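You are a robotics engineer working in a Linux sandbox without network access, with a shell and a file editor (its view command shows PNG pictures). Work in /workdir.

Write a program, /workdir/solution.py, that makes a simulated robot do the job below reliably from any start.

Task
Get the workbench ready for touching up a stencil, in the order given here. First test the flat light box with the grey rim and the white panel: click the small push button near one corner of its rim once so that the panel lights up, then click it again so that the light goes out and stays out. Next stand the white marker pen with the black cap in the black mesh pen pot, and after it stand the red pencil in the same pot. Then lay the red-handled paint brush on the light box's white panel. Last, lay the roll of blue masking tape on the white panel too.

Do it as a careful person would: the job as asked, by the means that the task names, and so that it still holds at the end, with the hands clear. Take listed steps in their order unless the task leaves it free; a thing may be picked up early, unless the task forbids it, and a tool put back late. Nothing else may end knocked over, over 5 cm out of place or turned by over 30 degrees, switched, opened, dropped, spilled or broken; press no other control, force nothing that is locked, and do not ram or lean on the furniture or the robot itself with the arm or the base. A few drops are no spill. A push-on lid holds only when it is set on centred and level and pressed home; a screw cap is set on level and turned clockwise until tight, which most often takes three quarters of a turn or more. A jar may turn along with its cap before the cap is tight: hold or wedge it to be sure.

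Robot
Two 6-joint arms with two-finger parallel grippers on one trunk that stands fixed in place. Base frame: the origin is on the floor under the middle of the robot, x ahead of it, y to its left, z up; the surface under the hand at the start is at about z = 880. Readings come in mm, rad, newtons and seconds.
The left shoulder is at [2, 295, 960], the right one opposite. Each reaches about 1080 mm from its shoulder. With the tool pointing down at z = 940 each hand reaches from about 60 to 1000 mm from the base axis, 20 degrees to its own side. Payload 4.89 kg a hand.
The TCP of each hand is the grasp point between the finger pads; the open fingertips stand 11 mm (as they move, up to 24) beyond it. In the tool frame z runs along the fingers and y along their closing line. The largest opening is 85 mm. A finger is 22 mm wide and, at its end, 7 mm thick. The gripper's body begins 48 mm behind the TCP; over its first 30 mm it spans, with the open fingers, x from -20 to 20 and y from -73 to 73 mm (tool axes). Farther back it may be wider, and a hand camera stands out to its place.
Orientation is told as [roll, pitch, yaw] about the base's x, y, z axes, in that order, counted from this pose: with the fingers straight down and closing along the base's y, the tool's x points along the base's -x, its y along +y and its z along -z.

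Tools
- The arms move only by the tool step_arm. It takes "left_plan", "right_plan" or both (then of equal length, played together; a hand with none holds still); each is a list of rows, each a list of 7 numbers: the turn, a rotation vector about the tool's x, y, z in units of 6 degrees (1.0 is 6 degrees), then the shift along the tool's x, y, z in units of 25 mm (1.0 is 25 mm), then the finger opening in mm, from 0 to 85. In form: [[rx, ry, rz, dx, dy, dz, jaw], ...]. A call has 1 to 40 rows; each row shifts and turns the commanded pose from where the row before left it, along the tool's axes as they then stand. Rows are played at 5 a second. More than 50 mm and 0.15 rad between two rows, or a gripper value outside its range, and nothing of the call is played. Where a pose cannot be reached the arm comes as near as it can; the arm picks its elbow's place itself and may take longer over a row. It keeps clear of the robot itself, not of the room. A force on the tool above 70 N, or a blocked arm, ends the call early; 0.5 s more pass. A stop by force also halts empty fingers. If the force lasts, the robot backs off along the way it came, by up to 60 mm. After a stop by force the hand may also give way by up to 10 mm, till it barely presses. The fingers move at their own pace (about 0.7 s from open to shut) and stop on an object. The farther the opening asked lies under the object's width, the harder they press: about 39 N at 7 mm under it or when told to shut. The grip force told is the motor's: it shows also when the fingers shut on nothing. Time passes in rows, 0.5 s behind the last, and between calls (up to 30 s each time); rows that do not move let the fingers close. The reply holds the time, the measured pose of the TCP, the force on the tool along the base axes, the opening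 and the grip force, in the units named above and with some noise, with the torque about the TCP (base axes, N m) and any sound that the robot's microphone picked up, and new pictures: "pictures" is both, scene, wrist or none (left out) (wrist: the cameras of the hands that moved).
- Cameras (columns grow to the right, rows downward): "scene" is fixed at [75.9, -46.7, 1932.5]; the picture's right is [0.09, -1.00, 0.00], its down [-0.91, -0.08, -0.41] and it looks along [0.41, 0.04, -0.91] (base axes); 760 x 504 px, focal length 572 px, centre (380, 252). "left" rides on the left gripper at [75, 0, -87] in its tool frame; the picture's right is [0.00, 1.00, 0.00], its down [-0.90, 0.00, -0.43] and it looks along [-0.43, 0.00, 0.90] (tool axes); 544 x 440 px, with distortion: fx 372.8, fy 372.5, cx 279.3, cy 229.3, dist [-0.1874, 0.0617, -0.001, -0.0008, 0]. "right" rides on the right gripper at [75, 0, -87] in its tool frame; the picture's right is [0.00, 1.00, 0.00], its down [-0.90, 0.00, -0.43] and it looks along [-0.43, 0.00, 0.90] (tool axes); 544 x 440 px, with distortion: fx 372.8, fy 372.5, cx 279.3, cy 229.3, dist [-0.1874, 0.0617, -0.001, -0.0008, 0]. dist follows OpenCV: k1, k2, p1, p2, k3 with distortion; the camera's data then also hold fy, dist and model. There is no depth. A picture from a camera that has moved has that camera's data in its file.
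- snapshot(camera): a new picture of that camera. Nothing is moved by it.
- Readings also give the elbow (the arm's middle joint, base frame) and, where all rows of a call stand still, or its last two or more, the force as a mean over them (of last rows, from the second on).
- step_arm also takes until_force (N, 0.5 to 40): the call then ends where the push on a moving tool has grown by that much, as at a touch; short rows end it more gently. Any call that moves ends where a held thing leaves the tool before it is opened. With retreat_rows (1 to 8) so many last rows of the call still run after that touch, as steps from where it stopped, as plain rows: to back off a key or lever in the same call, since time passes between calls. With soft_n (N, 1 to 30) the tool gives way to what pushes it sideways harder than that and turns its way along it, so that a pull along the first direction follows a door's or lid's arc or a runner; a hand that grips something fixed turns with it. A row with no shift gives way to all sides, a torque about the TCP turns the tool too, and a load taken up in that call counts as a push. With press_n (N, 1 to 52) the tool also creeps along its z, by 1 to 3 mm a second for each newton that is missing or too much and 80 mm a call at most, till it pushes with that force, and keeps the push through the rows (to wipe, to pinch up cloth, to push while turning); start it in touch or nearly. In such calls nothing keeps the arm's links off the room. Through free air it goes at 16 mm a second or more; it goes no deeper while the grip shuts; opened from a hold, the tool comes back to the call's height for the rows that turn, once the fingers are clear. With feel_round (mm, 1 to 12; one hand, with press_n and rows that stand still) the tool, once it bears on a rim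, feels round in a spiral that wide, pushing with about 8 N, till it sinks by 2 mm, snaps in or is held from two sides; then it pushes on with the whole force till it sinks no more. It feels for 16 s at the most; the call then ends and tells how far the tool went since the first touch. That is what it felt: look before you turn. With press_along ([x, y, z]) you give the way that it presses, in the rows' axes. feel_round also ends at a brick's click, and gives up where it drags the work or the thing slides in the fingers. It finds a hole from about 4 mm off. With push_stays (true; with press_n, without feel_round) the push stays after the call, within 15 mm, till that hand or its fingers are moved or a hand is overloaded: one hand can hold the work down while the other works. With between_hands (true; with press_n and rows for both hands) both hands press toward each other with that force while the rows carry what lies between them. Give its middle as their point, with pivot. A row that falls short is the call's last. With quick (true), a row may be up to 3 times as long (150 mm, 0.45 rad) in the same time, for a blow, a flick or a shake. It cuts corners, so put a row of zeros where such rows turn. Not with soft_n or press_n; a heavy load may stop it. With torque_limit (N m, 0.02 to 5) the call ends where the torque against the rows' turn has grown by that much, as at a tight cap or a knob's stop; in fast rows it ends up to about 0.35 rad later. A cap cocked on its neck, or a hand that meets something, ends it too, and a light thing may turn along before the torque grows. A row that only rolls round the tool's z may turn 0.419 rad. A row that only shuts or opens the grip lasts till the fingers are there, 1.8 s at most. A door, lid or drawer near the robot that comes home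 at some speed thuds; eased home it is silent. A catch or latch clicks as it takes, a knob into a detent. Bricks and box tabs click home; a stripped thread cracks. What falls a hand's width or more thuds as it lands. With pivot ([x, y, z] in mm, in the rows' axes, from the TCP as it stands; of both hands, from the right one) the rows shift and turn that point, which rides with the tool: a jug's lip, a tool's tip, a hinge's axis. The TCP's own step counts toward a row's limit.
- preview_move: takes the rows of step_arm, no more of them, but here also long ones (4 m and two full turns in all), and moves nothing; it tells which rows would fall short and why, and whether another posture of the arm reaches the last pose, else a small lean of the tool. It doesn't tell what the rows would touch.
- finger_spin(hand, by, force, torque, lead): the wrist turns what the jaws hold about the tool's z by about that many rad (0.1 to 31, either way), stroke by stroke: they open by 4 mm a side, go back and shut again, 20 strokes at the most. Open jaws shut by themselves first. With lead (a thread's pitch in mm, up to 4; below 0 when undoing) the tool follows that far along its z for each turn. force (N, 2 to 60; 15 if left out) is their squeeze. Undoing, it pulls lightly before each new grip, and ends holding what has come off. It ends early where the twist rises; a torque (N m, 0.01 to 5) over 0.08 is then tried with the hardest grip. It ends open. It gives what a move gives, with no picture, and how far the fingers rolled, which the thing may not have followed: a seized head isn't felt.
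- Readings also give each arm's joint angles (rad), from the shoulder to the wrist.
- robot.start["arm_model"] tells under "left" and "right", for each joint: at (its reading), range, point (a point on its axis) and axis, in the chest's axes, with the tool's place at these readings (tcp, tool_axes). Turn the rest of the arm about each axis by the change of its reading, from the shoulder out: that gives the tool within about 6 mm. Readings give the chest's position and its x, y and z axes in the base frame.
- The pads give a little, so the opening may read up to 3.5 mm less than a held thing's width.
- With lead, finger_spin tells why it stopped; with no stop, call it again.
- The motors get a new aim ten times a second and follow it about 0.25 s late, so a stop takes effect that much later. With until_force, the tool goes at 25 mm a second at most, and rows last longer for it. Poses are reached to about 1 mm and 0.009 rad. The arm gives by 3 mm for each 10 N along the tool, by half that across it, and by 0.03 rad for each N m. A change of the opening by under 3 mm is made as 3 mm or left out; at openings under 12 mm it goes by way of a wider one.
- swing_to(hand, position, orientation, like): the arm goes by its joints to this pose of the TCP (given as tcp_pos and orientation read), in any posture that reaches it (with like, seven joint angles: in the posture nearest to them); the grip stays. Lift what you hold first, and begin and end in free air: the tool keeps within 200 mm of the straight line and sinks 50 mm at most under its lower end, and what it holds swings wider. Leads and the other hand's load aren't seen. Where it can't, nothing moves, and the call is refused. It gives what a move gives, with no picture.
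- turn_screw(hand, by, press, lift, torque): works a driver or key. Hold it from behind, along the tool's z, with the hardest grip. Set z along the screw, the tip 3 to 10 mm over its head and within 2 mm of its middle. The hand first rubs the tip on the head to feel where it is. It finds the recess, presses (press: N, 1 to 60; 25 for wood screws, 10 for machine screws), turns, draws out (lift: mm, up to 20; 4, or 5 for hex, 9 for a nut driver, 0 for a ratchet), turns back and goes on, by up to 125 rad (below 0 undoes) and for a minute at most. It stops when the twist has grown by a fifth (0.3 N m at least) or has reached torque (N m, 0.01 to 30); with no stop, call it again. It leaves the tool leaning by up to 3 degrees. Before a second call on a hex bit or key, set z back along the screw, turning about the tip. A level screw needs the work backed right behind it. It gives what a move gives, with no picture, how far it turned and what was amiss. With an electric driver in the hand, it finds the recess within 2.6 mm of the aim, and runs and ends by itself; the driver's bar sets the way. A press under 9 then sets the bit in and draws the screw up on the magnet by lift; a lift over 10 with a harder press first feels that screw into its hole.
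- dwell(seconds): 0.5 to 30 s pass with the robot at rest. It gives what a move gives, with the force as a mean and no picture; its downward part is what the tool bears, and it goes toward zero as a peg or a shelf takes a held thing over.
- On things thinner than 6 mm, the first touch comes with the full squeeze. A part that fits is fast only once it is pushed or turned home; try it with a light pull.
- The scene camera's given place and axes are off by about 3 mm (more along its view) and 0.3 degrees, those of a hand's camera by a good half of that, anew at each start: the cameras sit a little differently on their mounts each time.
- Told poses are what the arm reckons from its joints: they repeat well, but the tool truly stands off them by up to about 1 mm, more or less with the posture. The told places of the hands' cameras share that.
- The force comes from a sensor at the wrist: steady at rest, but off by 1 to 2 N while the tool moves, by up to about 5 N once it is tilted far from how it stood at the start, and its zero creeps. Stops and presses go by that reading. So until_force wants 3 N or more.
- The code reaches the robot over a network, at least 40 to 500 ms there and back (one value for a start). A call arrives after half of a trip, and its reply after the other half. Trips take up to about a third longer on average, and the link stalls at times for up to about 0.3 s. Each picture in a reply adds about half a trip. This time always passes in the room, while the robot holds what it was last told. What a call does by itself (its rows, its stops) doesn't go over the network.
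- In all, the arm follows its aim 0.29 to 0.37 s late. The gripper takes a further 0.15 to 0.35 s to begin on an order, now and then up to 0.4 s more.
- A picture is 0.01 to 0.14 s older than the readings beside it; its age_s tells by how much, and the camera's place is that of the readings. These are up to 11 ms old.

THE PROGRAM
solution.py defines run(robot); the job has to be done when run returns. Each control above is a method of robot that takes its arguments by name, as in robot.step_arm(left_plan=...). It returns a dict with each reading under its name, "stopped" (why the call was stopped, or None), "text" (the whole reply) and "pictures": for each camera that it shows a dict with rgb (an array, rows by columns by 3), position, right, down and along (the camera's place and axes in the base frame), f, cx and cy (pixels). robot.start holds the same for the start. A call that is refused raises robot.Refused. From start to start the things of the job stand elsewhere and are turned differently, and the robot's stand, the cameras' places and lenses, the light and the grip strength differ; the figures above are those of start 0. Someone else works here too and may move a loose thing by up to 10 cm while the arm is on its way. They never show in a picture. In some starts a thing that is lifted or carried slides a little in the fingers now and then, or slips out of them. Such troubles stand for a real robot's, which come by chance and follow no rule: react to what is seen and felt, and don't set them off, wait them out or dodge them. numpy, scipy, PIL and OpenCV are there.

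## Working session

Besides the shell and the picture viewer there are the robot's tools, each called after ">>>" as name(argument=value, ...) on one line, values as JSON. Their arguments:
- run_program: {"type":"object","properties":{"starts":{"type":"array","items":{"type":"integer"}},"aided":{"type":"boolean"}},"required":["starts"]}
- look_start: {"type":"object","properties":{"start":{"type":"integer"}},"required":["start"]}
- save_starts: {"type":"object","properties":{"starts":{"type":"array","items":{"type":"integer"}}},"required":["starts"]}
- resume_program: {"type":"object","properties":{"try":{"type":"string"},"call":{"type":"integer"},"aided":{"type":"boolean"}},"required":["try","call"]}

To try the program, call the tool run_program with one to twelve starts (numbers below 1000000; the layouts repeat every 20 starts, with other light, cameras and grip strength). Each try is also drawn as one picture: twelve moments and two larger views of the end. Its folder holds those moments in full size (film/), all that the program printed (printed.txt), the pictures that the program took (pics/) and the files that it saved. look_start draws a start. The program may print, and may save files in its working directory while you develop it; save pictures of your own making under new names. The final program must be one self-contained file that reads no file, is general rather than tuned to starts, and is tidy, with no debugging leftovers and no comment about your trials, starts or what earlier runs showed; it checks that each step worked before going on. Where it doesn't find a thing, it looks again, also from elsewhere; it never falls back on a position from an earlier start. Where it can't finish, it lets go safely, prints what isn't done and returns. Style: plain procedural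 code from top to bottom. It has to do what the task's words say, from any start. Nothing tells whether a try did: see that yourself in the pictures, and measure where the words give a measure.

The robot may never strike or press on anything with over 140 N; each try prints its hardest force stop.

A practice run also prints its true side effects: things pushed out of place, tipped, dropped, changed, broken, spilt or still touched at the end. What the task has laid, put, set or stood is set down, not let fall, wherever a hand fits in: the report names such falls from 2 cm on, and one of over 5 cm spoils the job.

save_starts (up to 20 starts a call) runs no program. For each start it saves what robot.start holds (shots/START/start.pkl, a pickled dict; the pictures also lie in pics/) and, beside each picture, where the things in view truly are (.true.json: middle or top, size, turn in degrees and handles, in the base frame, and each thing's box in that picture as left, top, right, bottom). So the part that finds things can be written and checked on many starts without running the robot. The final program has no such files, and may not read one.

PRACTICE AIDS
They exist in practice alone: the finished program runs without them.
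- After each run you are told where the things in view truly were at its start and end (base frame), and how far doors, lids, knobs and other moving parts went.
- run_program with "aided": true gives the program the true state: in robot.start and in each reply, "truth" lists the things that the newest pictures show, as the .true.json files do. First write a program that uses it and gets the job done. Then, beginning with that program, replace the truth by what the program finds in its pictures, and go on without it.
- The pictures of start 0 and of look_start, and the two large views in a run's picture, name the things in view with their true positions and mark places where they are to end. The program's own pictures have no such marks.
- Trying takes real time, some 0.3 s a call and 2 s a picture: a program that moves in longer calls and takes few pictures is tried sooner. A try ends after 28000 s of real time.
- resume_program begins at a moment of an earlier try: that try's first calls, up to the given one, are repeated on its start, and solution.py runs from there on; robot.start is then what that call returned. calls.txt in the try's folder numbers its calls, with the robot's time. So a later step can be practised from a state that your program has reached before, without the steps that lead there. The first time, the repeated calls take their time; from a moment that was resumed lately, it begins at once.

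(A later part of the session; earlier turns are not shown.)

```bash
cd /workdir; cat dev/b_vision.py; cat dev/z_dev.py
```

```text
# ---------------------------------------------------------------- pictures

def ramp(value, low, high):
    return np.clip((value - low) / (high - low), 0, 1)


def project(picture, points):
    """Columns, rows and depths at which points show in a picture."""
    axes = np.float32([picture["right"], picture["down"], picture["along"]])
    x, y, depth = axes @ np.float32(points - np.float32(picture["position"])).reshape(-1, 3).T
    x, y = np.clip(x / np.maximum(depth, 1e-3), -3, 3), np.clip(y / np.maximum(depth, 1e-3), -3, 3)
    if "dist" in picture:
        k1, k2, p1, p2, k3 = map(float, picture["dist"])
        r2 = x * x + y * y
        radial = 1 + r2 * (k1 + r2 * (k2 + r2 * k3))
        x, y = x * radial + 2 * p1 * x * y + p2 * (r2 + 2 * x * x), y * radial + 2 * p2 * x * y + p1 * (r2 + 2 * y * y)
    column = float(picture["cx"]) + float(picture["f"]) * x
    row = float(picture["cy"]) + float(picture.get("fy", picture["f"])) * y
    return [value.reshape(points.shape[:-1]) for value in (column, row, depth)]


def balance(camera, picture, rgb, hidden):
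    """Gains for red, green and blue that give the bench's wood its usual colour."""
    points = grid(*WORK_AREA, 6.0).reshape(-1, 3) + BENCH * UP
    if "box" in seen:
        points = points[within(points, BENCH_TOP) & ~within(points, BOX, 15)]
    else:
        points = points[np.abs(points[:, 0] - 330) < 90]
    column, row, _ = project(picture, points)
    pixels = np.int32(np.clip(row, 0, len(rgb) - 1)), np.int32(np.clip(column, 0, rgb.shape[1] - 1))
    colours = rgb[pixels][hidden[pixels] == 0]
    r, g, b = np.log(colours + 8).T
    wood = colours[(colours[:, 0] > 70) & (np.abs(r - g - 0.15) < 0.25) & (np.abs(g - b - 0.22) < 0.17)]
    if len(wood) < 150:
        return state["tint"][camera]
    gains = WOOD / np.median(wood, axis=0)
    state["tint"][camera] = gains / gains.mean()
    return state["tint"][camera] * np.clip(gains.mean(), 0.8, 1.5)


def with_colours(camera, picture):
    """Adds "colours": a map from 0 to 1 for each colour, NaN where the robot is in the way."""
    rgb = cv2.GaussianBlur(np.float32(picture["rgb"]), (0, 0), 0.7)
    hidden = np.ones(rgb.shape[:2], np.uint8)
    hidden[2:-2, 2:-2] = 0
    spheres = np.vstack([whole_arm(hand) for hand in SIDE])
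    for column, row, depth, radius in zip(*project(picture, spheres[:, :3]), spheres[:, 3]):
        if depth > 1.5 * radius:
            cv2.circle(hidden, (int(column), int(row)), int(picture["f"] * radius / depth + 2), 1, -1)
    rgb = rgb * np.float32(balance(camera, picture, rgb, hidden))
    r, g, b = np.log(rgb + 8).transpose(2, 0, 1)
    level = rgb.max(axis=2)
    maps = np.float32([2.4 * ramp(r - g, 0.25, 1.1) * ramp(g - b, 0.6, 0.4),
                       ramp(b - g, 0.1, 0.3) * ramp(b - r, 0.2, 0.45),
                       2.2 * ramp(np.log(level + 1), np.log(150), np.log(40)) * ramp(np.abs(r - b), 0.55, 0.2),
                       ramp(level, 100, 55),
                       ramp(np.abs(r - b), 0.3, 0.14) * ramp(np.abs(r - g), 0.3, 0.18) * ramp(level, 70, 110),
                       ramp(g - r, 0.1, 0.2) * ramp(b - g, 0.1, 0.03) * ramp(level, 70, 110),
                       level / 255])
    maps[:, hidden > 0] = np.nan
    return {**picture, "colours": maps}


def colour_at(view, colour, points):
    """How much of this colour shows at each point; NaN where the point can't be seen."""
    _, height, width = view["colours"].shape
    column, row, _ = project(view, points)
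    row = np.float32(np.clip(row, 0, height - 2) + np.float32(colour * height))
    values = cv2.remap(view["colours"].reshape(-1, width), np.clip(column, 0, width - 2).reshape(len(points), -1),
                       row.reshape(len(points), -1), cv2.INTER_LINEAR)
    return values.reshape(column.shape)


# ---------------------------------------------------------------- outlines

def outline(name):
    """A thing's edges in its own axes, as rows of colour, then twice a point and its outward direction.

    A row counts only as far as both of its edges show, which tells a thin thing from a border.
    """
    def edge(colour, point, outward):
        return [colour, *point, *outward, *point, *outward]

    def span(colour, a, b):
        way = unit(np.subtract(b, a))
        return [colour, *a, *-way, *b, *way]

    def across(colour, places, halves):
        return [span(colour, (a, -h, 0), (a, h, 0)) for a, h in zip(places, np.broadcast_to(halves, len(places)))]

    def lengthwise(colour, a, b, height):
        return [edge(colour, (a, 0, height), (-1, 0, 0)), edge(colour, (b, 0, height), (1, 0, 0))]

    circle = [heading(angle) for angle in np.radians(np.arange(0, 360, 18))]
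    if name == "marker":
        rows = (across(PALE, np.linspace(-60, 20, 8), 8.5) + across(BLACK, np.linspace(31, 60, 6), 8.5)
                + lengthwise(PALE, -66, 26, 6) + lengthwise(BLACK, 26, 66, 6))
    elif name == "pencil":
        rows = (across(RED, np.linspace(-58, 70, 14), 3.8) + lengthwise(RED, -63, 75, 2)
                + across(PALE, [-70], 3.8) + lengthwise(PALE, -76, -63, 2))
    elif name == "brush":
        rows = (across(RED, [-100, -85, -70, -50, -30, -15, -5, 5], [13, 15, 14.5, 12, 10.5, 16, 20, 23])
                + across(BLACK, np.linspace(56, 104, 6), 26) + lengthwise(RED, -112, 13, 5)
                + lengthwise(BLACK, 50, 110, 5))
    elif name == "tape":
        face = TAPE_WIDTH / 2 * UP
        rows = [span(BLUE, face + TAPE_CORE * out, face + TAPE_OUTER * out) for out in circle]
    elif name == "pot":
        rim = (POT_RIM - BENCH) * UP
        rows = [span(DARK, rim - POT_RADIUS * out, rim + POT_RADIUS * out) for out in circle[:10]]
        rows += [edge(DARK, rim + POT_RADIUS * out, out) for out in circle]
    elif name == "rim":
        rim = (POT_RIM - BENCH) * UP
        rows = [[DARK, *rim + POT_RADIUS * out, *out, *rim + POT_RADIUS * out - 3 * UP, *out] for out in circle]
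    elif name == "button":
        rows = [span(DARK, -8 * out, 8 * out) for out in circle[:10]]
    elif name == "iron":
        rows = [edge(TEAL, (a, s * half, 0), (0, s, 0)) for s in (-1, 1)
                for a, half in ((-120, 56), (-90, 54), (-50, 49), (-10, 43), (30, 35), (70, 25), (110, 14))]
        rows += [edge(TEAL, (-134, s * b, 20), (-1, 0, 0)) for s in (-1, 1) for b in (26, 32, 38, 44)]
        rows += [edge(PALE, (a, s * 15, 120), (0, s, 0)) for s in (-1, 1) for a in (-90, -50, -10)]
    else:
        (a, b), steps = BOX[0], np.linspace(-0.9, 0.9, 10)
        rows = [edge(PALE, (s * a, t * b, 0), (s, 0, 0)) for s in (-1, 1) for t in steps]
        rows += [edge(PALE, (t * a, s * b, 0), (0, s, 0)) for s in (-1, 1) for t in steps]
    rows = np.float32(rows)
    return rows[:, 0], rows[:, 1:].reshape(-1, 2, 2, 3)


def contrasts(view, name, middles, directions, margin):
    """For each pose and each row of the outline: its colour just inside less that just outside."""
    colours, edges = OUTLINES[name]
    if name == "tape":
        first, third = np.cross([0, 1, 0], directions), directions
    else:
        first, third = directions, view["position"] - middles if name in PENS else UP
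    second = np.cross(third, first)
    axes = np.stack([first, second, np.cross(first, second)], axis=1)
    axes = np.float32(axes / np.linalg.norm(axes, axis=2, keepdims=True))
    points, outward = ((edges[:, :, k].reshape(-1, 3) @ axes).reshape(len(axes), -1, 2, 3) for k in (0, 1))
    points += np.float32(middles)[:, None, None]
    inner = outer = points
    if name in PENS:
        # A pen's ends are crossed as the camera sees them, however steeply it stands.
        ray = np.float32(third / np.linalg.norm(third, axis=1, keepdims=True))[:, None, None]
        outward -= ray * (outward * ray).sum(axis=3, keepdims=True)
        outward /= np.linalg.norm(outward, axis=3, keepdims=True)
    if name in WALLS:
        # Where a side wall faces the camera, the outline runs along the wall's foot.
        facing = ((np.float32(view["position"]) - points) * outward).sum(axis=3) > 0
        facing &= np.linalg.norm(edges[:, :, 0], axis=2) > TAPE_OUTER
        wall = axes[:, None, None, 2] * WALLS[name]
        outer = points - facing[..., None] * wall
        inner = points - wall - outward if name == "pot" else outer
    width = np.linalg.norm(edges[:, 0, 0] - edges[:, 1, 0], axis=1)
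    inset = np.float32(np.where(width > 0, np.minimum(margin, width / 2), margin))[:, None, None]
    inside = colour_at(view, colours[:, None], inner - inset * outward)
    if name == "pencil":
        # A highlight may run along its middle.
        inside = np.maximum(inside, colour_at(view, colours[:, None], inner - outward))
    steps = inside - colour_at(view, colours[:, None], outer + np.float32(margin) * outward)
    steps = np.clip(steps.min(axis=2), -0.3, 1)
    if name == "pot":
        # Its thin rim shows only against a light ground.
        return np.hstack([steps, np.clip(2 * contrasts(view, "rim", middles, directions, margin), 0, 1)])
    return steps


def scores(view, name, middles, directions, margin):
    """How well each pose explains the view; a pen counts by the length that it shows."""
    batches = [contrasts(view, name, middles[k:k + 4000], directions[k:k + 4000], margin)
               for k in range(0, len(middles), 4000)]
    score = np.nan_to_num(np.vstack(batches) - 0.2).mean(axis=1)
    if name in PENS:
        rays = middles - view["position"]
        score *= np.linalg.norm(np.cross(rays, directions), axis=1) / np.linalg.norm(rays, axis=1)
    return score


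def refine(view, name, middle, direction, shifts, turns):
    """Fits a pose that may vary along `shifts` and `turns`: (middle, direction, contrast, share in view, score)."""
    moves = np.array([[*s, 0, 0, 0] for s in shifts] + [[0, 0, 0, *t] for t in turns])
    pixel = np.linalg.norm(middle - view["position"]) / view["f"]
    random = np.random.default_rng(0)
    mean, spread = np.zeros(len(moves)), np.eye(len(moves))
    for margin in np.geomspace(4 + pixel, 0.6 + pixel, 12):
        tries = np.clip(random.multivariate_normal(mean, spread, 300), -4, 4)
        poses = np.hstack([middle, direction]) + tries @ moves
        best = tries[np.argsort(-scores(view, name, poses[:, :3], poses[:, 3:], margin))[:30]]
        spread = 0.3 * spread + 0.7 * (best - mean).T @ (best - mean) / len(best)
        mean = best.mean(axis=0)
    middle, direction = middle + (mean @ moves)[:3], unit(direction + (mean @ moves)[3:])
    steps = contrasts(view, name, middle[None], direction[None], 2 + pixel)[0]
    shown = ~np.isnan(steps)
    return (middle, direction, steps[shown].mean() if shown.any() else 0.0, shown.mean(),
            scores(view, name, middle[None], direction[None], 2 + pixel)[0])


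def best_fit(view, name, middles, directions, margin, freedom):
    """Refines the likeliest of these poses, and gives the best fit."""
    score = scores(view, name, middles, directions, margin)
    fits = []
    for _ in range(4):
        k = score.argmax()
        fits.append(refine(view, name, middles[k], directions[k], *freedom(middles[k], directions[k])))
        score[(np.linalg.norm(middles - middles[k], axis=1) < 25) & (directions @ directions[k] > 0.9)] = -1
    state["fits"] = fits  # DEV
    return max(fits, key=lambda fit: fit[4])


def accept(fit, least):
    """The pose (middle, direction) of a fit that shows well enough, else None."""
    state["fit"] = (round(float(fit[2]), 2), round(float(fit[3]), 2))  # DEV
    return fit[:2] if fit[2] > least and fit[3] > 0.35 else None


def leaning_rolls(view, places):
    """Middles and axes of a roll that leans on something, at those places of a grid that have blue round them."""
    blue = cv2.blur(np.nan_to_num(colour_at(view, BLUE, places)), (23, 23))
    places = places[blue >= np.sort(blue, axis=None)[-min(400, blue.size)]][:400]
    tilts, azimuths = np.radians(np.mgrid[25:66:10, 0:360:15].reshape(2, -1))
    axes = np.column_stack([np.sin(tilts) * np.cos(azimuths), np.sin(tilts) * np.sin(azimuths), np.cos(tilts)])
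    heights = BENCH + TAPE_OUTER * np.sin(tilts) + TAPE_WIDTH / 2 * np.cos(tilts)
    middles = places[:, None] * [1, 1, 0] + heights[:, None] * UP
    return middles.reshape(-1, 3), np.tile(axes, (len(places), 1))


def is_lookalike(view, name, fit):
    """Tells whether a fit may be of something else: paint on the bench, a teal tool or the brush's red handle."""
    middle, direction, _, share, _ = fit
    if share < 0.7 and (name == "iron" or name == "pencil" and np.linalg.norm(middle - view["position"]) > 700):
        return True
    return (name == "pencil" and "brush" in seen and abs(direction @ seen["brush"][1]) > 0.85
            and gap_between(body(name, middle, direction), body("brush", *seen["brush"])) < -7)


def find(view, name, near=None, reach=0.0):
    """Searches a view for a resting thing, on all the bench or near a point: (middle, direction) or None."""
    colour, height, cell, angles, least = SEARCH[name]
    area = grid(*(WORK_AREA if near is None else (near[:2] - reach, near[:2] + reach)), cell)
    area[..., 2] = height + (BENCH if name in ("box", "button") else ground(area))
    if colour is None:
        places = area.reshape(-1, 3)
    else:
        shade = np.nan_to_num(colour_at(view, colour, area))
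        places = area[shade - cv2.blur(shade, (15, 15)) > 0.2]
    state["fit"] = None  # DEV
    if name in seen:
        places = np.vstack([places, seen[name][0]])
    if not len(places):
        return None
    middles = np.repeat(places, len(angles), axis=0)
    directions = np.tile([UP] if name == "tape" else [heading(a) for a in np.radians(angles)], (len(places), 1))
    if name == "pencil":
        # Glare may hide its middle, so it is sought from two other points.
        middles = np.vstack([middles - 30 * directions, middles + 30 * directions])
        directions = np.vstack([directions, directions])

    def freedom(middle, direction, spread=cell):
        ray = middle - view["position"]
        if name == "tape" and np.linalg.norm(ray) < 500:
            return [*spread * np.eye(3)[:2], 6 * unit(ray)], 0.12 * np.eye(3)[:2]
        along, across, _ = flat_axes(direction).T
        return [spread * along, spread * across], [0.04 * across] if len(angles) > 1 else []

    fit = best_fit(view, name, middles, directions, cell, freedom)
    if name in seen:
        # A thing is taken to be where it was unless another place fits clearly better.
        kept = refine(view, name, *seen[name], *freedom(*seen[name], 3.5))
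        state["fits"].append(kept)  # DEV
        if kept[4] > fit[4] - 0.1 and accept(kept, 0.8 * least):
            return kept[:2]
    if name == "tape" and not accept(fit, least):
        fit = best_fit(view, name, *leaning_rolls(view, area), cell, freedom)
    return None if is_lookalike(view, name, fit) else accept(fit, least)


def find_standing(view, name, pot):
    """Searches a view for a pen that leans or stands upright in the pot at this point: (middle, direction) or None."""
    length, width, _ = SIZE[name]
    room = POT_RADIUS - 2 - width / 2
    floor = grid((-room, -room), (room, room), 5.0).reshape(-1, 3)
    floor = floor[np.linalg.norm(floor, axis=1) < room]
    rim = np.array([room * heading(angle) for angle in np.radians(np.arange(0, 360, 8))])
    feet = np.vstack([np.repeat(floor, len(rim), axis=0), floor]) + (POT_FLOOR + width / 6) * UP
    rising = np.vstack([np.tile(rim, (len(floor), 1)), floor]) + POT_RIM * UP - feet
    rising /= np.linalg.norm(rising, axis=1, keepdims=True)
    middles = feet + rising * length / 2 + pot * [1, 1, 0]
    fit = best_fit(view, name, np.vstack([middles, middles]), np.vstack([rising, -rising]), 3.0,
                   lambda *_: (0.7 * np.eye(3)[:2], 0.005 * np.eye(3)[:2]))
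    return accept(fit, 0.3 if name == "marker" else 0.55)


def find_held(view, hand):
    """Fits a held pen, which may have slid or swung between the pads: (middle, direction) or None."""
    p, R = hand_pose(hand)
    held = state["held"][hand]
    x, y, z = R.T
    pads = np.array([0.0, 0.0, 12.0])
    swings = [R @ turn([0, angle, 0]) for angle in np.radians(np.arange(-66, 67, 3))]
    slides = [a * x + b * z for a in range(-28, 29, 4) for b in range(-28, 29, 4)]
    middles = np.array([p + R @ pads + swing @ (held["middle"] - pads) + slide for swing in swings for slide in slides])
    directions = np.repeat([swing @ held["direction"] for swing in swings], len(slides), axis=0)

    def freedom(_, direction, spread=3.0):
        return [spread * x, 0.5 * y, spread * z], [0.013 * spread * np.cross(y, direction)]

    fit = best_fit(view, held["name"], middles, directions, 3.0, freedom)
    as_taken = p + R @ held["middle"], R @ held["direction"]
    kept = refine(view, held["name"], *as_taken, *freedom(*as_taken, 1.5))
    state["fits"].append(kept)  # DEV
    return kept[4] > fit[4] - 0.04 and accept(kept, 0.5) or accept(fit, 0.4)


OUTLINES = {name: outline(name) for name in (*SEARCH, "rim")}


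TRUE = {"marker": "black marker", "pencil": "pencil", "brush": "paint brush", "tape": "masking tape", "pot": "pen pot", "box": "light box top", "iron": "iron", "button": "light box power button"}  # DEV


def trace(hand, goal):  # DEV
    now = state["now"]  # DEV
    p, R = hand_pose(hand)  # DEV
    heard = [l for l in now["text"].split("\n") if l.startswith("heard")]  # DEV
    log("  t%.0f" % now["time"], hand[0], p.round(1), "err", (p - goal[0]).round(1), "F", now[hand + "_wrist_force"], "jaw", now[hand + "_opening"], now[hand + "_grasp_force"], *heard, (now["stopped"] or "")[:110])  # DEV


def log(*a):  # DEV
    with open("log.txt", "a") as f:  # DEV
        print(*a, file=f)  # DEV


def keep(camera, reply):  # DEV
    import pickle  # DEV
    state["n"] = state.get("n", 0) + 1  # DEV
    state["T"] = {t["name"]: t for t in reply.get("truth") or []}  # DEV
    picture = dict(reply["pictures"][camera])  # DEV
    picture["png"] = cv2.imencode(".png", picture.pop("rgb"))[1]  # DEV
    pickle.dump(dict(camera=camera, picture=picture, truth=state["T"], now={k: v for k, v in state["now"].items() if k not in ("pictures", "truth")}, seen=dict(seen), state={k: state[k] for k in ("held", "tint", "standing", "jaw")}), open("v%03d.pkl" % state["n"], "wb"))  # DEV
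    log("PIC", state["n"], camera)  # DEV


def report(camera, name, fit, tag=""):  # DEV
    t, error = state.get("T", {}).get(TRUE[name]), ""  # DEV
    if t and fit:  # DEV
        c = np.array(t["top"]) + [9, 0, 0] if name == "box" else np.array(t["centre"], float)  # DEV
        error = "ERR %s tilt %s/%.0f" % ((fit[0] - c - (4 * fit[1] if name == "marker" else 0)).round(0)[:2 if name in ("pot", "iron") else 3], t.get("tilt"), np.degrees(np.arccos(abs(fit[1][2]))))  # DEV
    log("    see", camera, name, tag, state.get("fit"), fit and (fit[0].round(0).tolist(), fit[1].round(2).tolist()), error)  # DEV


def spy(hand, tag):  # DEV
    if "truth" not in state["robot"].start or not state["held"][hand]:  # DEV
        return  # DEV
    snapshot(hand)  # DEV
    held, (p, R) = state["held"][hand], hand_pose(hand)  # DEV
    t = state["T"].get(TRUE[held["name"]])  # DEV
    log("SPY", tag, held["name"], t and ((R.T @ (np.array(t["centre"]) - p) - held["middle"]).round(1), t.get("tilt")))  # DEV
```

```bash
cd /workdir; ls runs/023_start114; sed -n '/STEP tape/,$p' runs/023_start114/log.txt | cut -c1-220; grep -n -i "force" runs/023_start114/calls.txt | tail -20
```

```text
calls.txt
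film
film.png
log.txt
pics
printed.txt
solution.py
v001.pkl
v002.pkl
v003.pkl
v004.pkl
v005.pkl
v006.pkl
v007.pkl
v008.pkl
v009.pkl
v010.pkl
v011.pkl
v012.pkl
v013.pkl
v014.pkl
v015.pkl
v016.pkl
v017.pkl
v018.pkl
v019.pkl
v020.pkl
v021.pkl
v022.pkl
v023.pkl
v024.pkl
v025.pkl
v026.pkl
v027.pkl
v028.pkl
v029.pkl
v030.pkl
v031.pkl
v032.pkl
v033.pkl
v034.pkl
v035.pkl
STEP tape
   route right 13 26.3 [59, 91] 1130
  t220 r [ 419.9 -345.4 1129.5] err [-0.1 -0.4 -0.5] F [0.4, 0.1, -0.4] jaw 72.9 0.1 
PIC 27 scene
    see scene box  (0.83, 0.97) ([582.0, -164.0, 902.0], [1.0, -0.01, 0.0]) ERR [ 2. -4.  0.] tilt None/90
    see scene iron  (0.59, 1.0) ([507.0, 186.0, 898.0], [1.0, 0.0, 0.0]) ERR [2. 1.] tilt 0/90
    see scene pot  (0.75, 1.0) ([332.0, 57.0, 880.0], [1.0, 0.0, 0.0]) ERR [ 2. -3.] tilt 0/90
    see scene brush  (0.99, 1.0) ([528.0, -215.0, 910.0], [0.01, 1.0, 0.0]) ERR [ 2. -5.  0.] tilt 0/90
    see scene tape  (0.98, 1.0) ([231.0, 147.0, 898.0], [0.0, 0.0, 1.0]) ERR [ 4. -4. -6.] tilt 12/0
    see any marker standing (0.76, 1.0) ([348.0, 54.0, 948.0], [0.45, -0.0, 0.89]) ERR [ 2. -5. -0.] tilt 20/27
    see any pencil standing (0.81, 1.0) ([353.0, 67.0, 962.0], [-0.48, -0.01, -0.88]) ERR [ 8. -3.  6.] tilt 68/29
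grasp tape left [230.8 193.9 914.4] [-0. -0. -1.] [-1.  0.  0.] 38.0
   route left 8 3.6 [75, 87] 1116
  t227 l [ 230.8  194.  1014.3] err [ 0.   0.1 -0.1] F [0.7, 0.8, -0.3] jaw 38.5 0.0 
PIC 28 left
    see left tape  (1.0, 0.95) ([227.0, 151.0, 903.0], [0.04, -0.19, 0.98]) ERR [ 0.  0. -1.] tilt 12/11
grasp tape left [227.6 101.8 910.2] [-0.04  0.19 -0.98] [-1.    0.    0.04] 38.0
   route left 4 27.4 [70, 47] 1013
  t229 l [ 231.5   83.4 1008.2] err [ 0.1  0.2 -0.2] F [0.8, 0.9, 0.0] jaw 38.5 0.0 
PIC 29 left
    see left tape  (1.0, 0.95) ([227.0, 150.0, 902.0], [0.03, -0.22, 0.98]) ERR [ 0. -1. -2.] tilt 12/13
grasp tape left [227.5 101.  907.6] [-0.03  0.22 -0.98] [-1.    0.    0.03] 38.0
  t231 l [ 230.3   79.3 1006.2] err [-0.4  0.   1. ] F [0.5, 1.7, 0.8] jaw 38.5 0.1 
  t233 l [ 230.3   79.5 1006.3] err [0.  0.2 0.1] F [0.9, 1.6, 1.0] jaw 38.5 0.0 
  t237 l [228.2  99.7 915. ] err [ 0.4  0.4 -0.4] F [0.1, 1.6, 0.5] jaw 38.5 0.1 
PIC 30 left
    see left tape low (1.0, 0.5) ([228.0, 151.0, 901.0], [-0.02, -0.18, 0.98]) ERR [ 1.  0. -3.] tilt 12/11
  t239 l [227.  100.7 907.4] err [-0.5 -0.3 -0.2] F [0.7, 0.9, 1.2] jaw 38.5 0.0 
  t242 l [226.6 100.5 907.8] err [-0.4 -0.2  0.4] F [-0.2, 1.6, 1.9] jaw 16.6 29.8 
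  t248 l [223.2  93.  986.3] err [ -3.4  -7.5 -41.5] F [2.8, 2.5, -2.0] jaw 16.6 30.0 stopped in row 29 (left hand): the force on the tool passed its limit at 109 N (the readings are from after th
  t249 l [222.8  92.2 986. ] err [-0.4 -0.8 -0.3] F [2.8, 3.0, -1.7] jaw 16.6 29.9 
drag tape 150.0 3.6
  t255 l [ 225.8  100.  1059. ] err [-0.8 -0.5  1.2] F [0.7, 1.5, -1.1] jaw 16.6 30.2 
  t257 l [ 225.8  100.  1059. ] err [0. 0. 0.] F [0.9, 1.8, -0.9] jaw 16.6 29.8 
drag tape 150.0 1.9
PIC 31 left
SPY lifted tape (array([ 1.5, -1.3, -3.1]), 13)
   route left 28 3.3 [68, 35] 1059
  t264 l [ 617.5 -107.4  966.9] err [-1.3  0.4  0.4] F [0.4, 0.7, -1.0] jaw 16.3 30.0 
PIC 32 left
SPY over box tape (array([ 1.6, -2. ,  2. ]), 0)
  t269 l [ 618.8 -108.   933.2] err [ 0.  -0.2 11.7] F [-0.3, 1.4, 2.0] jaw 16.3 30.4 stopped in row 20 (left hand): the force on the tool changed by as much as was asked; the commanded pose now l
  t271 l [ 618.9 -108.   933.1] err [ 0.1  0.  -0.1] F [0.3, 0.8, 1.0] jaw 16.3 30.4 
laid at 1.6
PIC 33 scene
    see scene box  (0.82, 0.78) ([587.0, -164.0, 902.0], [1.0, 0.0, 0.0]) ERR [ 7. -4.  0.] tilt None/90
    see scene iron  (0.48, 0.54) ([504.0, 186.0, 898.0], [1.0, 0.03, 0.0]) ERR [-1.  1.] tilt 0/90
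    see scene pot  (0.75, 1.0) ([332.0, 57.0, 880.0], [1.0, 0.0, 0.0]) ERR [ 2. -3.] tilt 0/90
    see scene brush  (0.99, 1.0) ([528.0, -215.0, 910.0], [0.01, 1.0, 0.0]) ERR [ 2. -5.  0.] tilt 0/90
    see any marker standing (0.72, 1.0) ([348.0, 54.0, 948.0], [0.46, 0.0, 0.89]) ERR [ 1. -5. -0.] tilt 20/27
    see any pencil standing (0.79, 1.0) ([353.0, 67.0, 962.0], [-0.48, -0.01, -0.88]) ERR [ 8. -3.  6.] tilt 68/29
  t277 l [ 618.9 -108.   933.2] err [0.  0.  0.1] F [-0.1, 0.7, 1.2] jaw 38.9 0.0 
  t279 l [ 618.6 -107.9 1033. ] err [-0.5  0.3 -0.2] F [0.7, 0.7, -1.4] jaw 38.9 0.1 
PIC 34 left
    see left tape  (1.0, 0.95) ([619.0, -63.0, 912.0], [-0.01, 0.0, 1.0]) ERR [ 0. -1. -2.] tilt 0/1
STEP final
   route left 19 2.6 [46, 91] 1130
  t284 l [ 420.6  345.4 1129.7] err [ 0.6  0.4 -0.3] F [0.3, 0.6, -0.5] jaw 38.9 0.1 
PIC 35 scene
    see scene box  (0.85, 0.95) ([583.0, -164.0, 902.0], [1.0, -0.01, 0.0]) ERR [ 3. -4.  0.] tilt None/90
    see scene iron  (0.59, 1.0) ([507.0, 186.0, 898.0], [1.0, 0.0, 0.0]) ERR [2. 1.] tilt 0/90
    see scene pot  (0.75, 1.0) ([332.0, 57.0, 880.0], [1.0, 0.0, 0.0]) ERR [ 2. -3.] tilt 0/90
    see scene brush  (0.99, 1.0) ([528.0, -215.0, 910.0], [0.01, 1.0, 0.0]) ERR [ 2. -5.  0.] tilt 0/90
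    see scene tape  (1.0, 1.0) ([624.0, -67.0, 912.0], [-0.01, 0.0, 1.0]) ERR [ 5. -5. -2.] tilt 0/1
    see any marker standing (0.78, 1.0) ([349.0, 54.0, 948.0], [0.45, -0.0, 0.89]) ERR [ 2. -5. -0.] tilt 20/27
    see any pencil standing (0.8, 1.0) ([353.0, 67.0, 962.0], [-0.48, -0.01, -0.88]) ERR [ 8. -3.  6.] tilt 68/29
```

```bash
cd /workdir; cat runs/023_start114/printed.txt | tail; tail -32 runs/023_start114/calls.txt | cut -c1-200; ls runs/023_start114/pics | tail -30; cat dev/x_lift.py; cat dev/xb.sh
```

```text
All steps are done.
85 207.6 s step_arm
86 207.7 s snapshot
87 213.8 s step_arm
88 215.9 s step_arm
89 216.0 s snapshot
90 220.2 s step_arm
91 220.3 s snapshot
92 226.6 s step_arm
93 226.7 s snapshot
94 229.3 s step_arm
95 229.3 s snapshot
96 231.1 s step_arm
97 232.7 s step_arm
98 237.2 s step_arm
99 237.3 s snapshot
100 239.1 s step_arm
101 241.5 s step_arm
102 247.8 s step_arm
103 249.3 s step_arm
104 255.1 s step_arm
105 256.7 s step_arm
106 256.7 s snapshot
107 264.4 s step_arm
108 264.5 s snapshot
109 269.1 s step_arm
110 270.7 s step_arm
111 270.8 s snapshot
112 276.6 s step_arm
113 278.8 s step_arm
114 278.9 s snapshot
115 284.3 s step_arm
116 284.4 s snapshot
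092_right.json
092_right.png
097_right.json
097_right.png
103_right.json
103_right.png
105_right.json
105_right.png
109_scene.json
109_scene.png
112_right.json
112_right.png
115_scene.json
115_scene.png
117_left.json
117_left.png
119_left.json
119_left.png
124_left.json
124_left.png
132_left.json
132_left.png
135_left.json
135_left.png
138_scene.json
138_scene.png
141_left.json
141_left.png
143_scene.json
143_scene.png


def run(robot):
    seen.clear()
    state.update({"robot": robot, "now": robot.start, "jaw": {"left": 0.0, "right": 85.0}, "held": dict.fromkeys(SIDE),
                  "tint": dict.fromkeys(["scene", *SIDE], np.ones(3)), "standing": set(), "missed": []})
    survey(snapshot("scene"))
    p, R = hand_pose("left")
    seen["pot"] = (np.array([400., 90, 880]), heading(0))
    print(aim_camera("right", p + [0, 60, 50], 330, (55, 45, 35), across=np.array([0, 1., 0])))
    snapshot("right")
    for k in range(NSTEP):
        p = p + RISE * UP
        for _ in range(3):
            stop = move("left", p, R, step=3)
            if stop:
                print("stop", stop[:200])
            else:
                break
        state["now"] = robot.dwell(seconds=0.6)
        snapshot("right")
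        print(int(hand_pose("left")[0][2]), state["now"]["left_wrist_force"], state["now"]["left_wrist_torque"], state["now"]["left_opening"], state["T"].get("iron", {}).get("centre"))
#!/bin/bash
cd /workdir
cat dev/a_motion.py dev/b_vision.py dev/c_job.py dev/z_dev.py $1 > solution.py
echo "$2" >> solution.py
```

```bash
cd /workdir; python3 -c "
from PIL import Image
a=[Image.open('runs/023_start114/pics/%s.png'%n).convert('RGB') for n in ('117_left','119_left','124_left','132_left')]
W=Image.new('RGB',(1088,880))
for i,im in enumerate(a): W.paste(im,((i%2)*544,(i//2)*440))
W.save('/tmp/m.png')"; dev/xb.sh dev/x_lift.py 'NSTEP=10; RISE=14'
```

```text
(no output)
```

View /tmp/m.png

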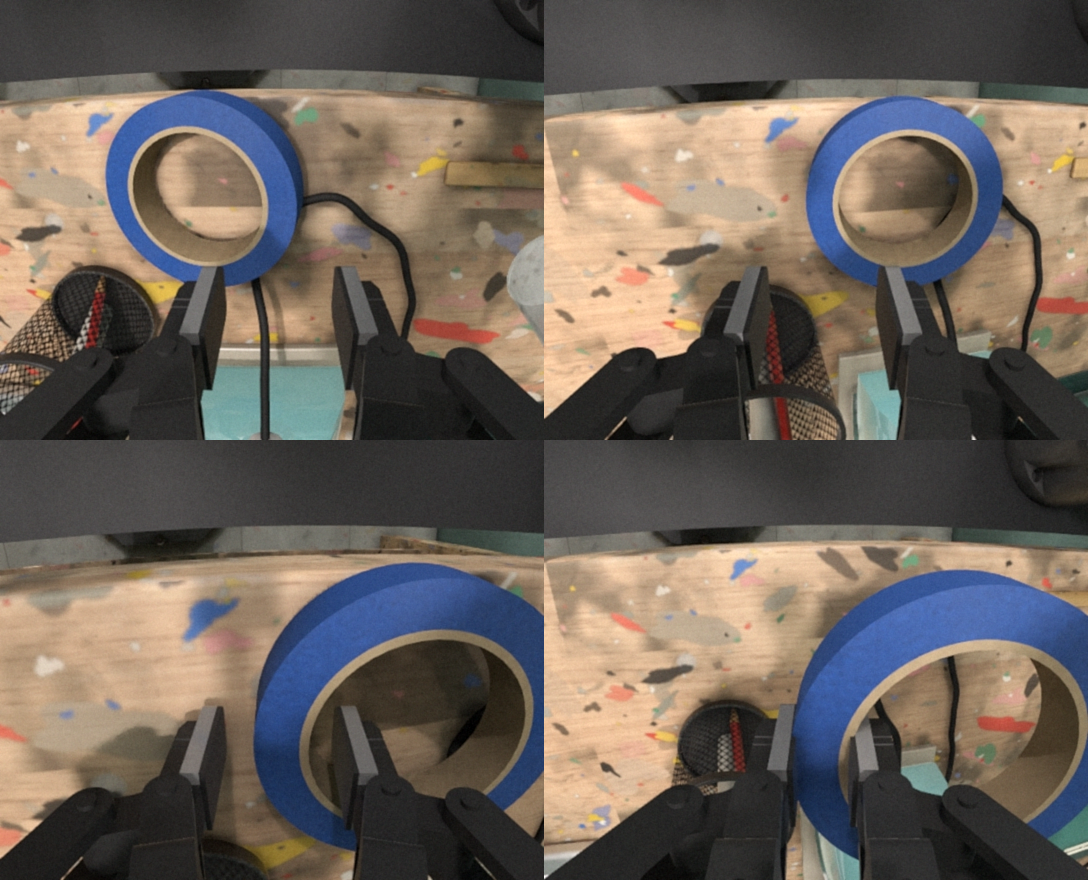

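>>> resume_program(try="023_start114", call=101, aided=true)

```text
start 114: the program crashed; ended at 242 s after 1 calls; force stops 0; side effects: masking tape is still touched; picture: runs/024_start114/film.png
truly, at the start (base frame, mm): light box power button middle [720.0, 5.0, 902.0], slid to -0.0 (shut 0.0, open 2.0); black marker middle [348.0, -45.0, 888.0], turned 90.0 degrees; pen pot middle [330.0, 60.0, 929.0], turned 90.0 degrees; pencil middle [346.0, -189.0, 884.0], turned 105.0 degrees; paint brush middle [243.0, -216.0, 888.0], turned 110.0 degrees; light box top top [571.0, -160.0, 902.0], turned 90.0 degrees; masking tape middle [227.0, 151.0, 904.0], turned 77.0 degrees; iron heat dial middle [490.0, 185.0, 967.0], turned to 0.0 degrees (shut 0.0, open 270.0); iron middle [505.0, 185.0, 964.0], turned 180.0 degrees; light box middle [580.0, -160.0, 891.0], turned 90.0 degrees; iron cord middle [519.0, 243.0, 901.0]; ceramic iron rest middle [505.0, 185.0, 884.0], turned 90.0 degrees; iron plug middle [788.0, 160.0, 1060.0], turned -90.0 degrees; marker cap middle [398.0, -45.0, 888.0], turned 90.0 degrees; heat gun switch middle [559.0, 394.0, 932.0], slid to -0.0 (shut 0.0, open 12.0); mixing cup middle [295.0, 400.0, 928.0], turned 90.0 degrees
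truly, at the end (base frame, mm): light box power button middle [720.0, 5.0, 902.0], slid to -0.0 (shut 0.0, open 2.0); black marker middle [345.0, 59.0, 945.0], turned 4.0 degrees; pen pot middle [330.0, 60.0, 929.0], turned 90.0 degrees; pencil middle [345.0, 70.0, 956.0], turned -177.0 degrees; paint brush middle [526.0, -210.0, 910.0], turned 90.0 degrees; light box top top [571.0, -160.0, 902.0], turned 90.0 degrees; marker cap middle [362.0, 57.0, 993.0], turned 4.0 degrees; iron middle [506.0, 186.0, 964.0], turned 179.0 degrees; iron heat dial middle [492.0, 186.0, 967.0], turned to 0.0 degrees (shut 0.0, open 270.0); ceramic iron rest middle [505.0, 185.0, 884.0], turned 90.0 degrees; stirring stick middle [220.0, 400.0, 882.0], turned 90.0 degrees; mixing cup middle [295.0, 400.0, 928.0], turned 90.0 degrees; iron cord middle [518.0, 237.0, 902.0]; light box middle [580.0, -160.0, 891.0], turned 90.0 degrees; spare black shirt panel middle [479.0, -585.0, 880.0], its own corners [[743.0, -786.0, 880.0], [748.0, -388.0, 880.0], [214.0, -413.0, 880.0], [214.0, -750.0, 880.0]], 100% lying open; heat gun middle [556.0, 456.0, 911.0], turned 90.0 degrees
truly, parts that move: light box power button slides from 0 (shut) to 2 (open) mm: -0 at the start, -0 to 2 on the way, -0 at the end; iron heat dial turns from 0 (shut) to 270 (open) degrees: 0 at the start, 0 to 0 on the way, 0 at the end; heat gun switch slides from 0 (shut) to 12 (open) mm: -0 at the start, -0 to -0 on the way, -0 at the end; kitchen scale tare button slides from 0 (shut) to 2 (open) mm: -0 at the start, -0 to -0 on the way, -0 at the end
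Traceback (most recent call last):
  File "solution.py", line 1399, in run
    survey(snapshot("scene"))
    ~~~~~~^^^^^^^^^^^^^^^^^^^
  File "solution.py", line 784, in survey
    if fit and all(np.linalg.norm(fit[0] - place) > 25 for place in state["ruled out"].get(name, ())):
                                                                    ~~~~~^^^^^^^^^^^^^
KeyError: 'ruled out'
```

```bash
cd /workdir; sed -i 's/"missed": \[\]})/"missed": [], "ruled out": {}})/' dev/x_lift.py; grep -n "ruled out" dev/x_*.py; dev/xb.sh dev/x_lift.py 'NSTEP=10; RISE=14'
```

```text
dev/x_lift.py:6:                  "tint": dict.fromkeys(["scene", *SIDE], np.ones(3)), "standing": set(), "missed": [], "ruled out": {}})
```

>>> resume_program(try="023_start114", call=101, aided=true)

```text
start 114: the program ran to its end; ended at 282 s after 33 calls; force stops 0; side effects: masking tape is still touched; picture: runs/025_start114/film.png
truly, at the start (base frame, mm): light box power button middle [720.0, 5.0, 902.0], slid to -0.0 (shut 0.0, open 2.0); black marker middle [348.0, -45.0, 888.0], turned 90.0 degrees; pen pot middle [330.0, 60.0, 929.0], turned 90.0 degrees; pencil middle [346.0, -189.0, 884.0], turned 105.0 degrees; paint brush middle [243.0, -216.0, 888.0], turned 110.0 degrees; light box top top [571.0, -160.0, 902.0], turned 90.0 degrees; masking tape middle [227.0, 151.0, 904.0], turned 77.0 degrees; iron heat dial middle [490.0, 185.0, 967.0], turned to 0.0 degrees (shut 0.0, open 270.0); iron middle [505.0, 185.0, 964.0], turned 180.0 degrees; light box middle [580.0, -160.0, 891.0], turned 90.0 degrees; iron cord middle [519.0, 243.0, 901.0]; ceramic iron rest middle [505.0, 185.0, 884.0], turned 90.0 degrees; iron plug middle [788.0,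 160.0, 1060.0], turned -90.0 degrees; marker cap middle [398.0, -45.0, 888.0], turned 90.0 degrees; heat gun switch middle [559.0, 394.0, 932.0], slid to -0.0 (shut 0.0, open 12.0); mixing cup middle [295.0, 400.0, 928.0], turned 90.0 degrees
truly, at the end (base frame, mm): light box power button middle [720.0, 5.0, 902.0], slid to -0.0 (shut 0.0, open 2.0); black marker middle [345.0, 59.0, 945.0], turned 4.0 degrees; pen pot middle [330.0, 60.0, 929.0], turned 90.0 degrees; pencil middle [345.0, 70.0, 956.0], turned -177.0 degrees; paint brush middle [526.0, -210.0, 910.0], turned 90.0 degrees; light box top top [571.0, -160.0, 902.0], turned 90.0 degrees; masking tape middle [227.0, 148.0, 1046.0], turned 74.0 degrees; marker cap middle [362.0, 57.0, 993.0], turned 4.0 degrees; iron heat dial middle [492.0, 187.0, 967.0], turned to 0.0 degrees (shut 0.0, open 270.0); iron middle [507.0, 186.0, 964.0], turned 179.0 degrees; mixing cup middle [295.0, 400.0, 928.0], turned 90.0 degrees; ceramic iron rest middle [505.0, 185.0, 884.0], turned 90.0 degrees; iron cord middle [502.0, 232.0, 906.0]; stirring stick middle [220.0, 400.0, 882.0], turned 90.0 degrees; left workbench drawer middle [405.0, 273.0, 741.0], slid to 0.0 (shut 0.0, open 385.0); kitchen scale tare button middle [239.0, 525.0, 899.0], slid to -0.0 (shut 0.0, open 2.0)
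truly, parts that move: light box power button slides from 0 (shut) to 2 (open) mm: -0 at the start, -0 to -0 on the way, -0 at the end; iron heat dial turns from 0 (shut) to 270 (open) degrees: 0 at the start, 0 to 0 on the way, 0 at the end; heat gun switch slides from 0 (shut) to 12 (open) mm: -0 at the start, -0 to -0 on the way, -0 at the end; left workbench drawer slides from 0 (shut) to 385 (open) mm: 0 at the start, 0 to 0 on the way, 0 at the end; kitchen scale tare button slides from 0 (shut) to 2 (open) mm: -0 at the start, -0 to -0 on the way, -0 at the end
[ 0.6759963   0.6759963  -0.29096048]
920 [-2.2, 0.5, -3.2] [-0.34, 0.14, 0.14] 16.3 [506.0, 186.0, 964.0]
936 [-1.8, 0.4, -3.0] [-0.31, 0.17, 0.14] 16.3 [506.0, 186.0, 964.0]
951 [-0.6, 0.7, -0.4] [-0.12, 0.13, 0.11] 16.3 [507.0, 186.0, 964.0]
963 [0.1, 0.2, -2.1] [-0.23, 0.15, 0.03] 16.3 [507.0, 186.0, 964.0]
978 [1.0, 1.0, -1.6] [-0.41, 0.13, -0.08] 16.3 [507.0, 186.0, 964.0]
992 [2.0, 1.8, -0.4] [-0.17, -0.03, -0.15] 16.3 [507.0, 186.0, 964.0]
1005 [0.4, 1.4, -1.2] [-0.25, 0.05, 0.01] 16.3 [507.0, 186.0, 964.0]
1020 [0.3, 1.1, -0.9] [-0.23, 0.03, 0.01] 16.3 [507.0, 186.0, 964.0]
1033 [0.8, 1.7, -0.7] [-0.29, 0.11, 0.02] 16.3 [507.0, 186.0, 964.0]
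1048 [0.0, 1.8, -0.4] [-0.33, -0.01, -0.01] 16.3 [507.0, 186.0, 964.0]
```

```bash
cd /workdir; ls runs/025_start114/pics | grep png; python3 -c "
from PIL import Image
import glob
f=sorted(glob.glob('runs/025_start114/pics/*_right.png'))[-11:]
W=Image.new('RGB',(4*400,3*330))
for i,n in enumerate(f): W.paste(Image.open(n).convert('RGB').crop((70,0,470,330)),((i%4)*400,(i//4)*330))
W.save('/tmp/m.png')"
```

```text
130_scene.png
132_right.png
135_right.png
139_right.png
142_right.png
145_right.png
148_right.png
152_right.png
155_right.png
158_right.png
161_right.png
164_right.png
```

View /tmp/m.png

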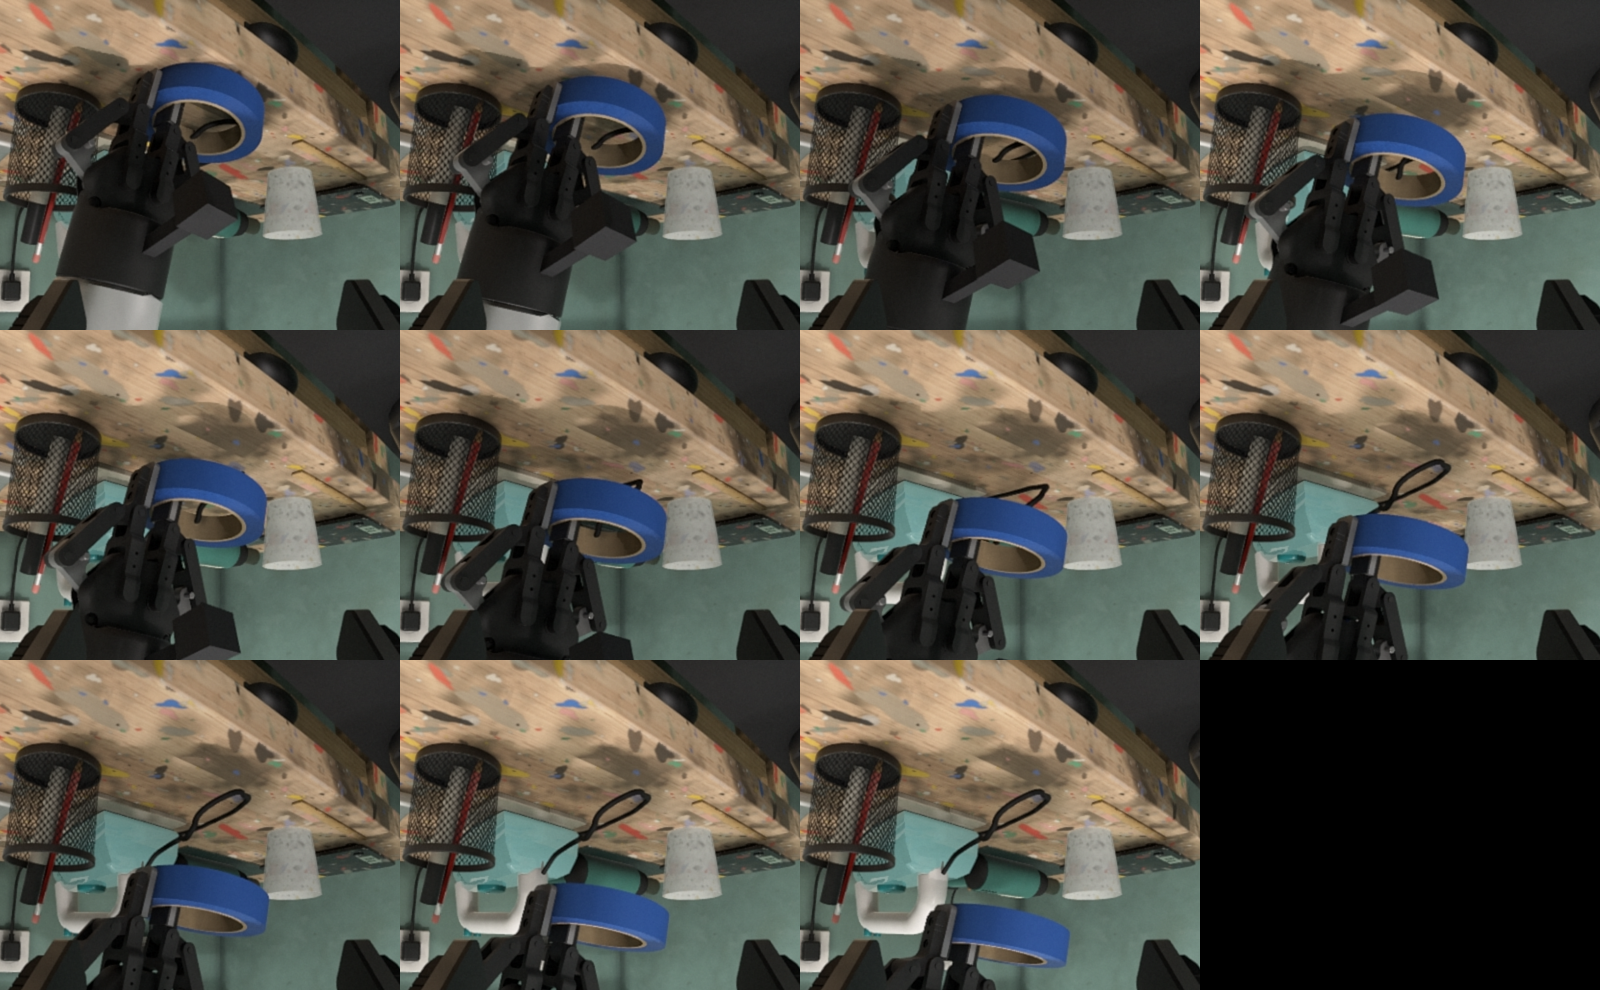

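```bash
cd /workdir; grep -H "passed its limit" runs/*/log.txt | sed 's/stopped in row/row/; s/the force on the tool passed its limit//' | cut -c1-210; echo; echo "runs with tape grasps:"; grep -l "grasp tape" runs/*/log.txt | wc -l; for f in $(grep -l "grasp tape" runs/0{1,2}*/log.txt); do echo -n "$(echo $f | cut -d/ -f2 | sed s/_start/:/) $(grep -m1 'see left tape' $f | sed 's/.*tilt //') | "; done
```

```text
runs/020_start102/log.txt:  t255 l [278.  153.  928.3] err [  2.9   2.8 -99.2] F [1.7, 0.5, -1.2] jaw 16.8 45.5 row 8 (left hand):  at 80 N (the readings are from after the 
runs/021_start102/log.txt:  t259 r [ 415.4 -336.7 1127.2] err [ 282.7 -404.5   59.7] F [0.3, 0.2, 0.1] jaw 85.2 0.0 row 2 (left hand):  at 87 N (the readings are from after the 
runs/023_start114/log.txt:  t248 l [223.2  93.  986.3] err [ -3.4  -7.5 -41.5] F [2.8, 2.5, -2.0] jaw 16.6 30.0 row 29 (left hand):  at 109 N (the readings are from after th

runs with tape grasps:
84
012:12 11/12 | 012:14 14/14 | 012:15 13/13 | 012:16 14/14 | 012:17 11/11 | 012:19 14/13 | 012:2 14/14 | 012:4 14/15 | 013:20 11/11 | 013:21 14/14 | 013:23 14/13 | 013:25 14/13 | 013:26 14/14 | 013:27 14/14 | 013:28 14/14 | 013:29 14/15 | 013:30 14/14 | 013:31 11/12 | 013:33 14/14 | 013:38 14/14 | 014:40 14/15 | 014:42 14/14 | 014:44 14/14 | 014:47 14/14 | 014:52 14/14 | 014:53 12/12 | 014:54 11/12 | 014:55 14/12 | 014:56 14/14 | 014:57 14/14 | 014:58 14/15 | 015:59 14/14 | 016:60 14/14 | 016:61 14/14 | 016:63 12/11 | 016:65 14/14 | 016:66 14/14 | 016:68 35/34 | 016:69 14/14 | 016:70 11/10 | 017:61 145/34 | 019:68  | 020:101     see left tape  (1.0, 0.9) ([324.0, 108.0, 906.0], [0.03, -0.24, 0.97])  | 020:102     see left tape  (1.0, 0.9) ([274.0, 199.0, 905.0], [0.03, -0.2, 0.98])  | 020:103     see left tape  (1.0, 0.95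) ([326.0, 260.0, 904.0], [0.04, -0.23, 0.97])  | 020:104     see left tape  (1.0, 0.9) ([275.0, 208.0, 906.0], [0.03, -0.24, 0.97])  | 020:105     see left tape  (1.0, 0.95) ([223.0, 262.0, 905.0], [0.02, -0.19, 0.98])  | 020:106     see left tape  (1.0, 0.95) ([273.0, 208.0, 907.0], [0.03, -0.25, 0.97])  | 020:107     see left tape  (1.0, 0.95) ([324.0, 109.0, 907.0], [0.03, -0.24, 0.97])  | 020:108     see left tape  (1.0, 0.9) ([227.0, 151.0, 903.0], [0.03, -0.2, 0.98])  | 020:109     see left tape  (1.0, 0.9) ([221.0, 262.0, 907.0], [0.04, -0.25, 0.97])  | 022:100 14/13 | 022:102 11/12 | 022:110 14/13 | 022:111 14/14 | 022:112 14/14 | 022:113 14/14 | 022:114 11/10 | 022:115 14/14 | 023:114 12/11 | 023:116 12/12 | 023:117 14/13 | 023:118 24/24 | 023:119 14/13 | 023:120 14/14 | 023:121 14/14 | 023:122 14/14 | 023:123 14/14 | 023:124 14/14 | 
```

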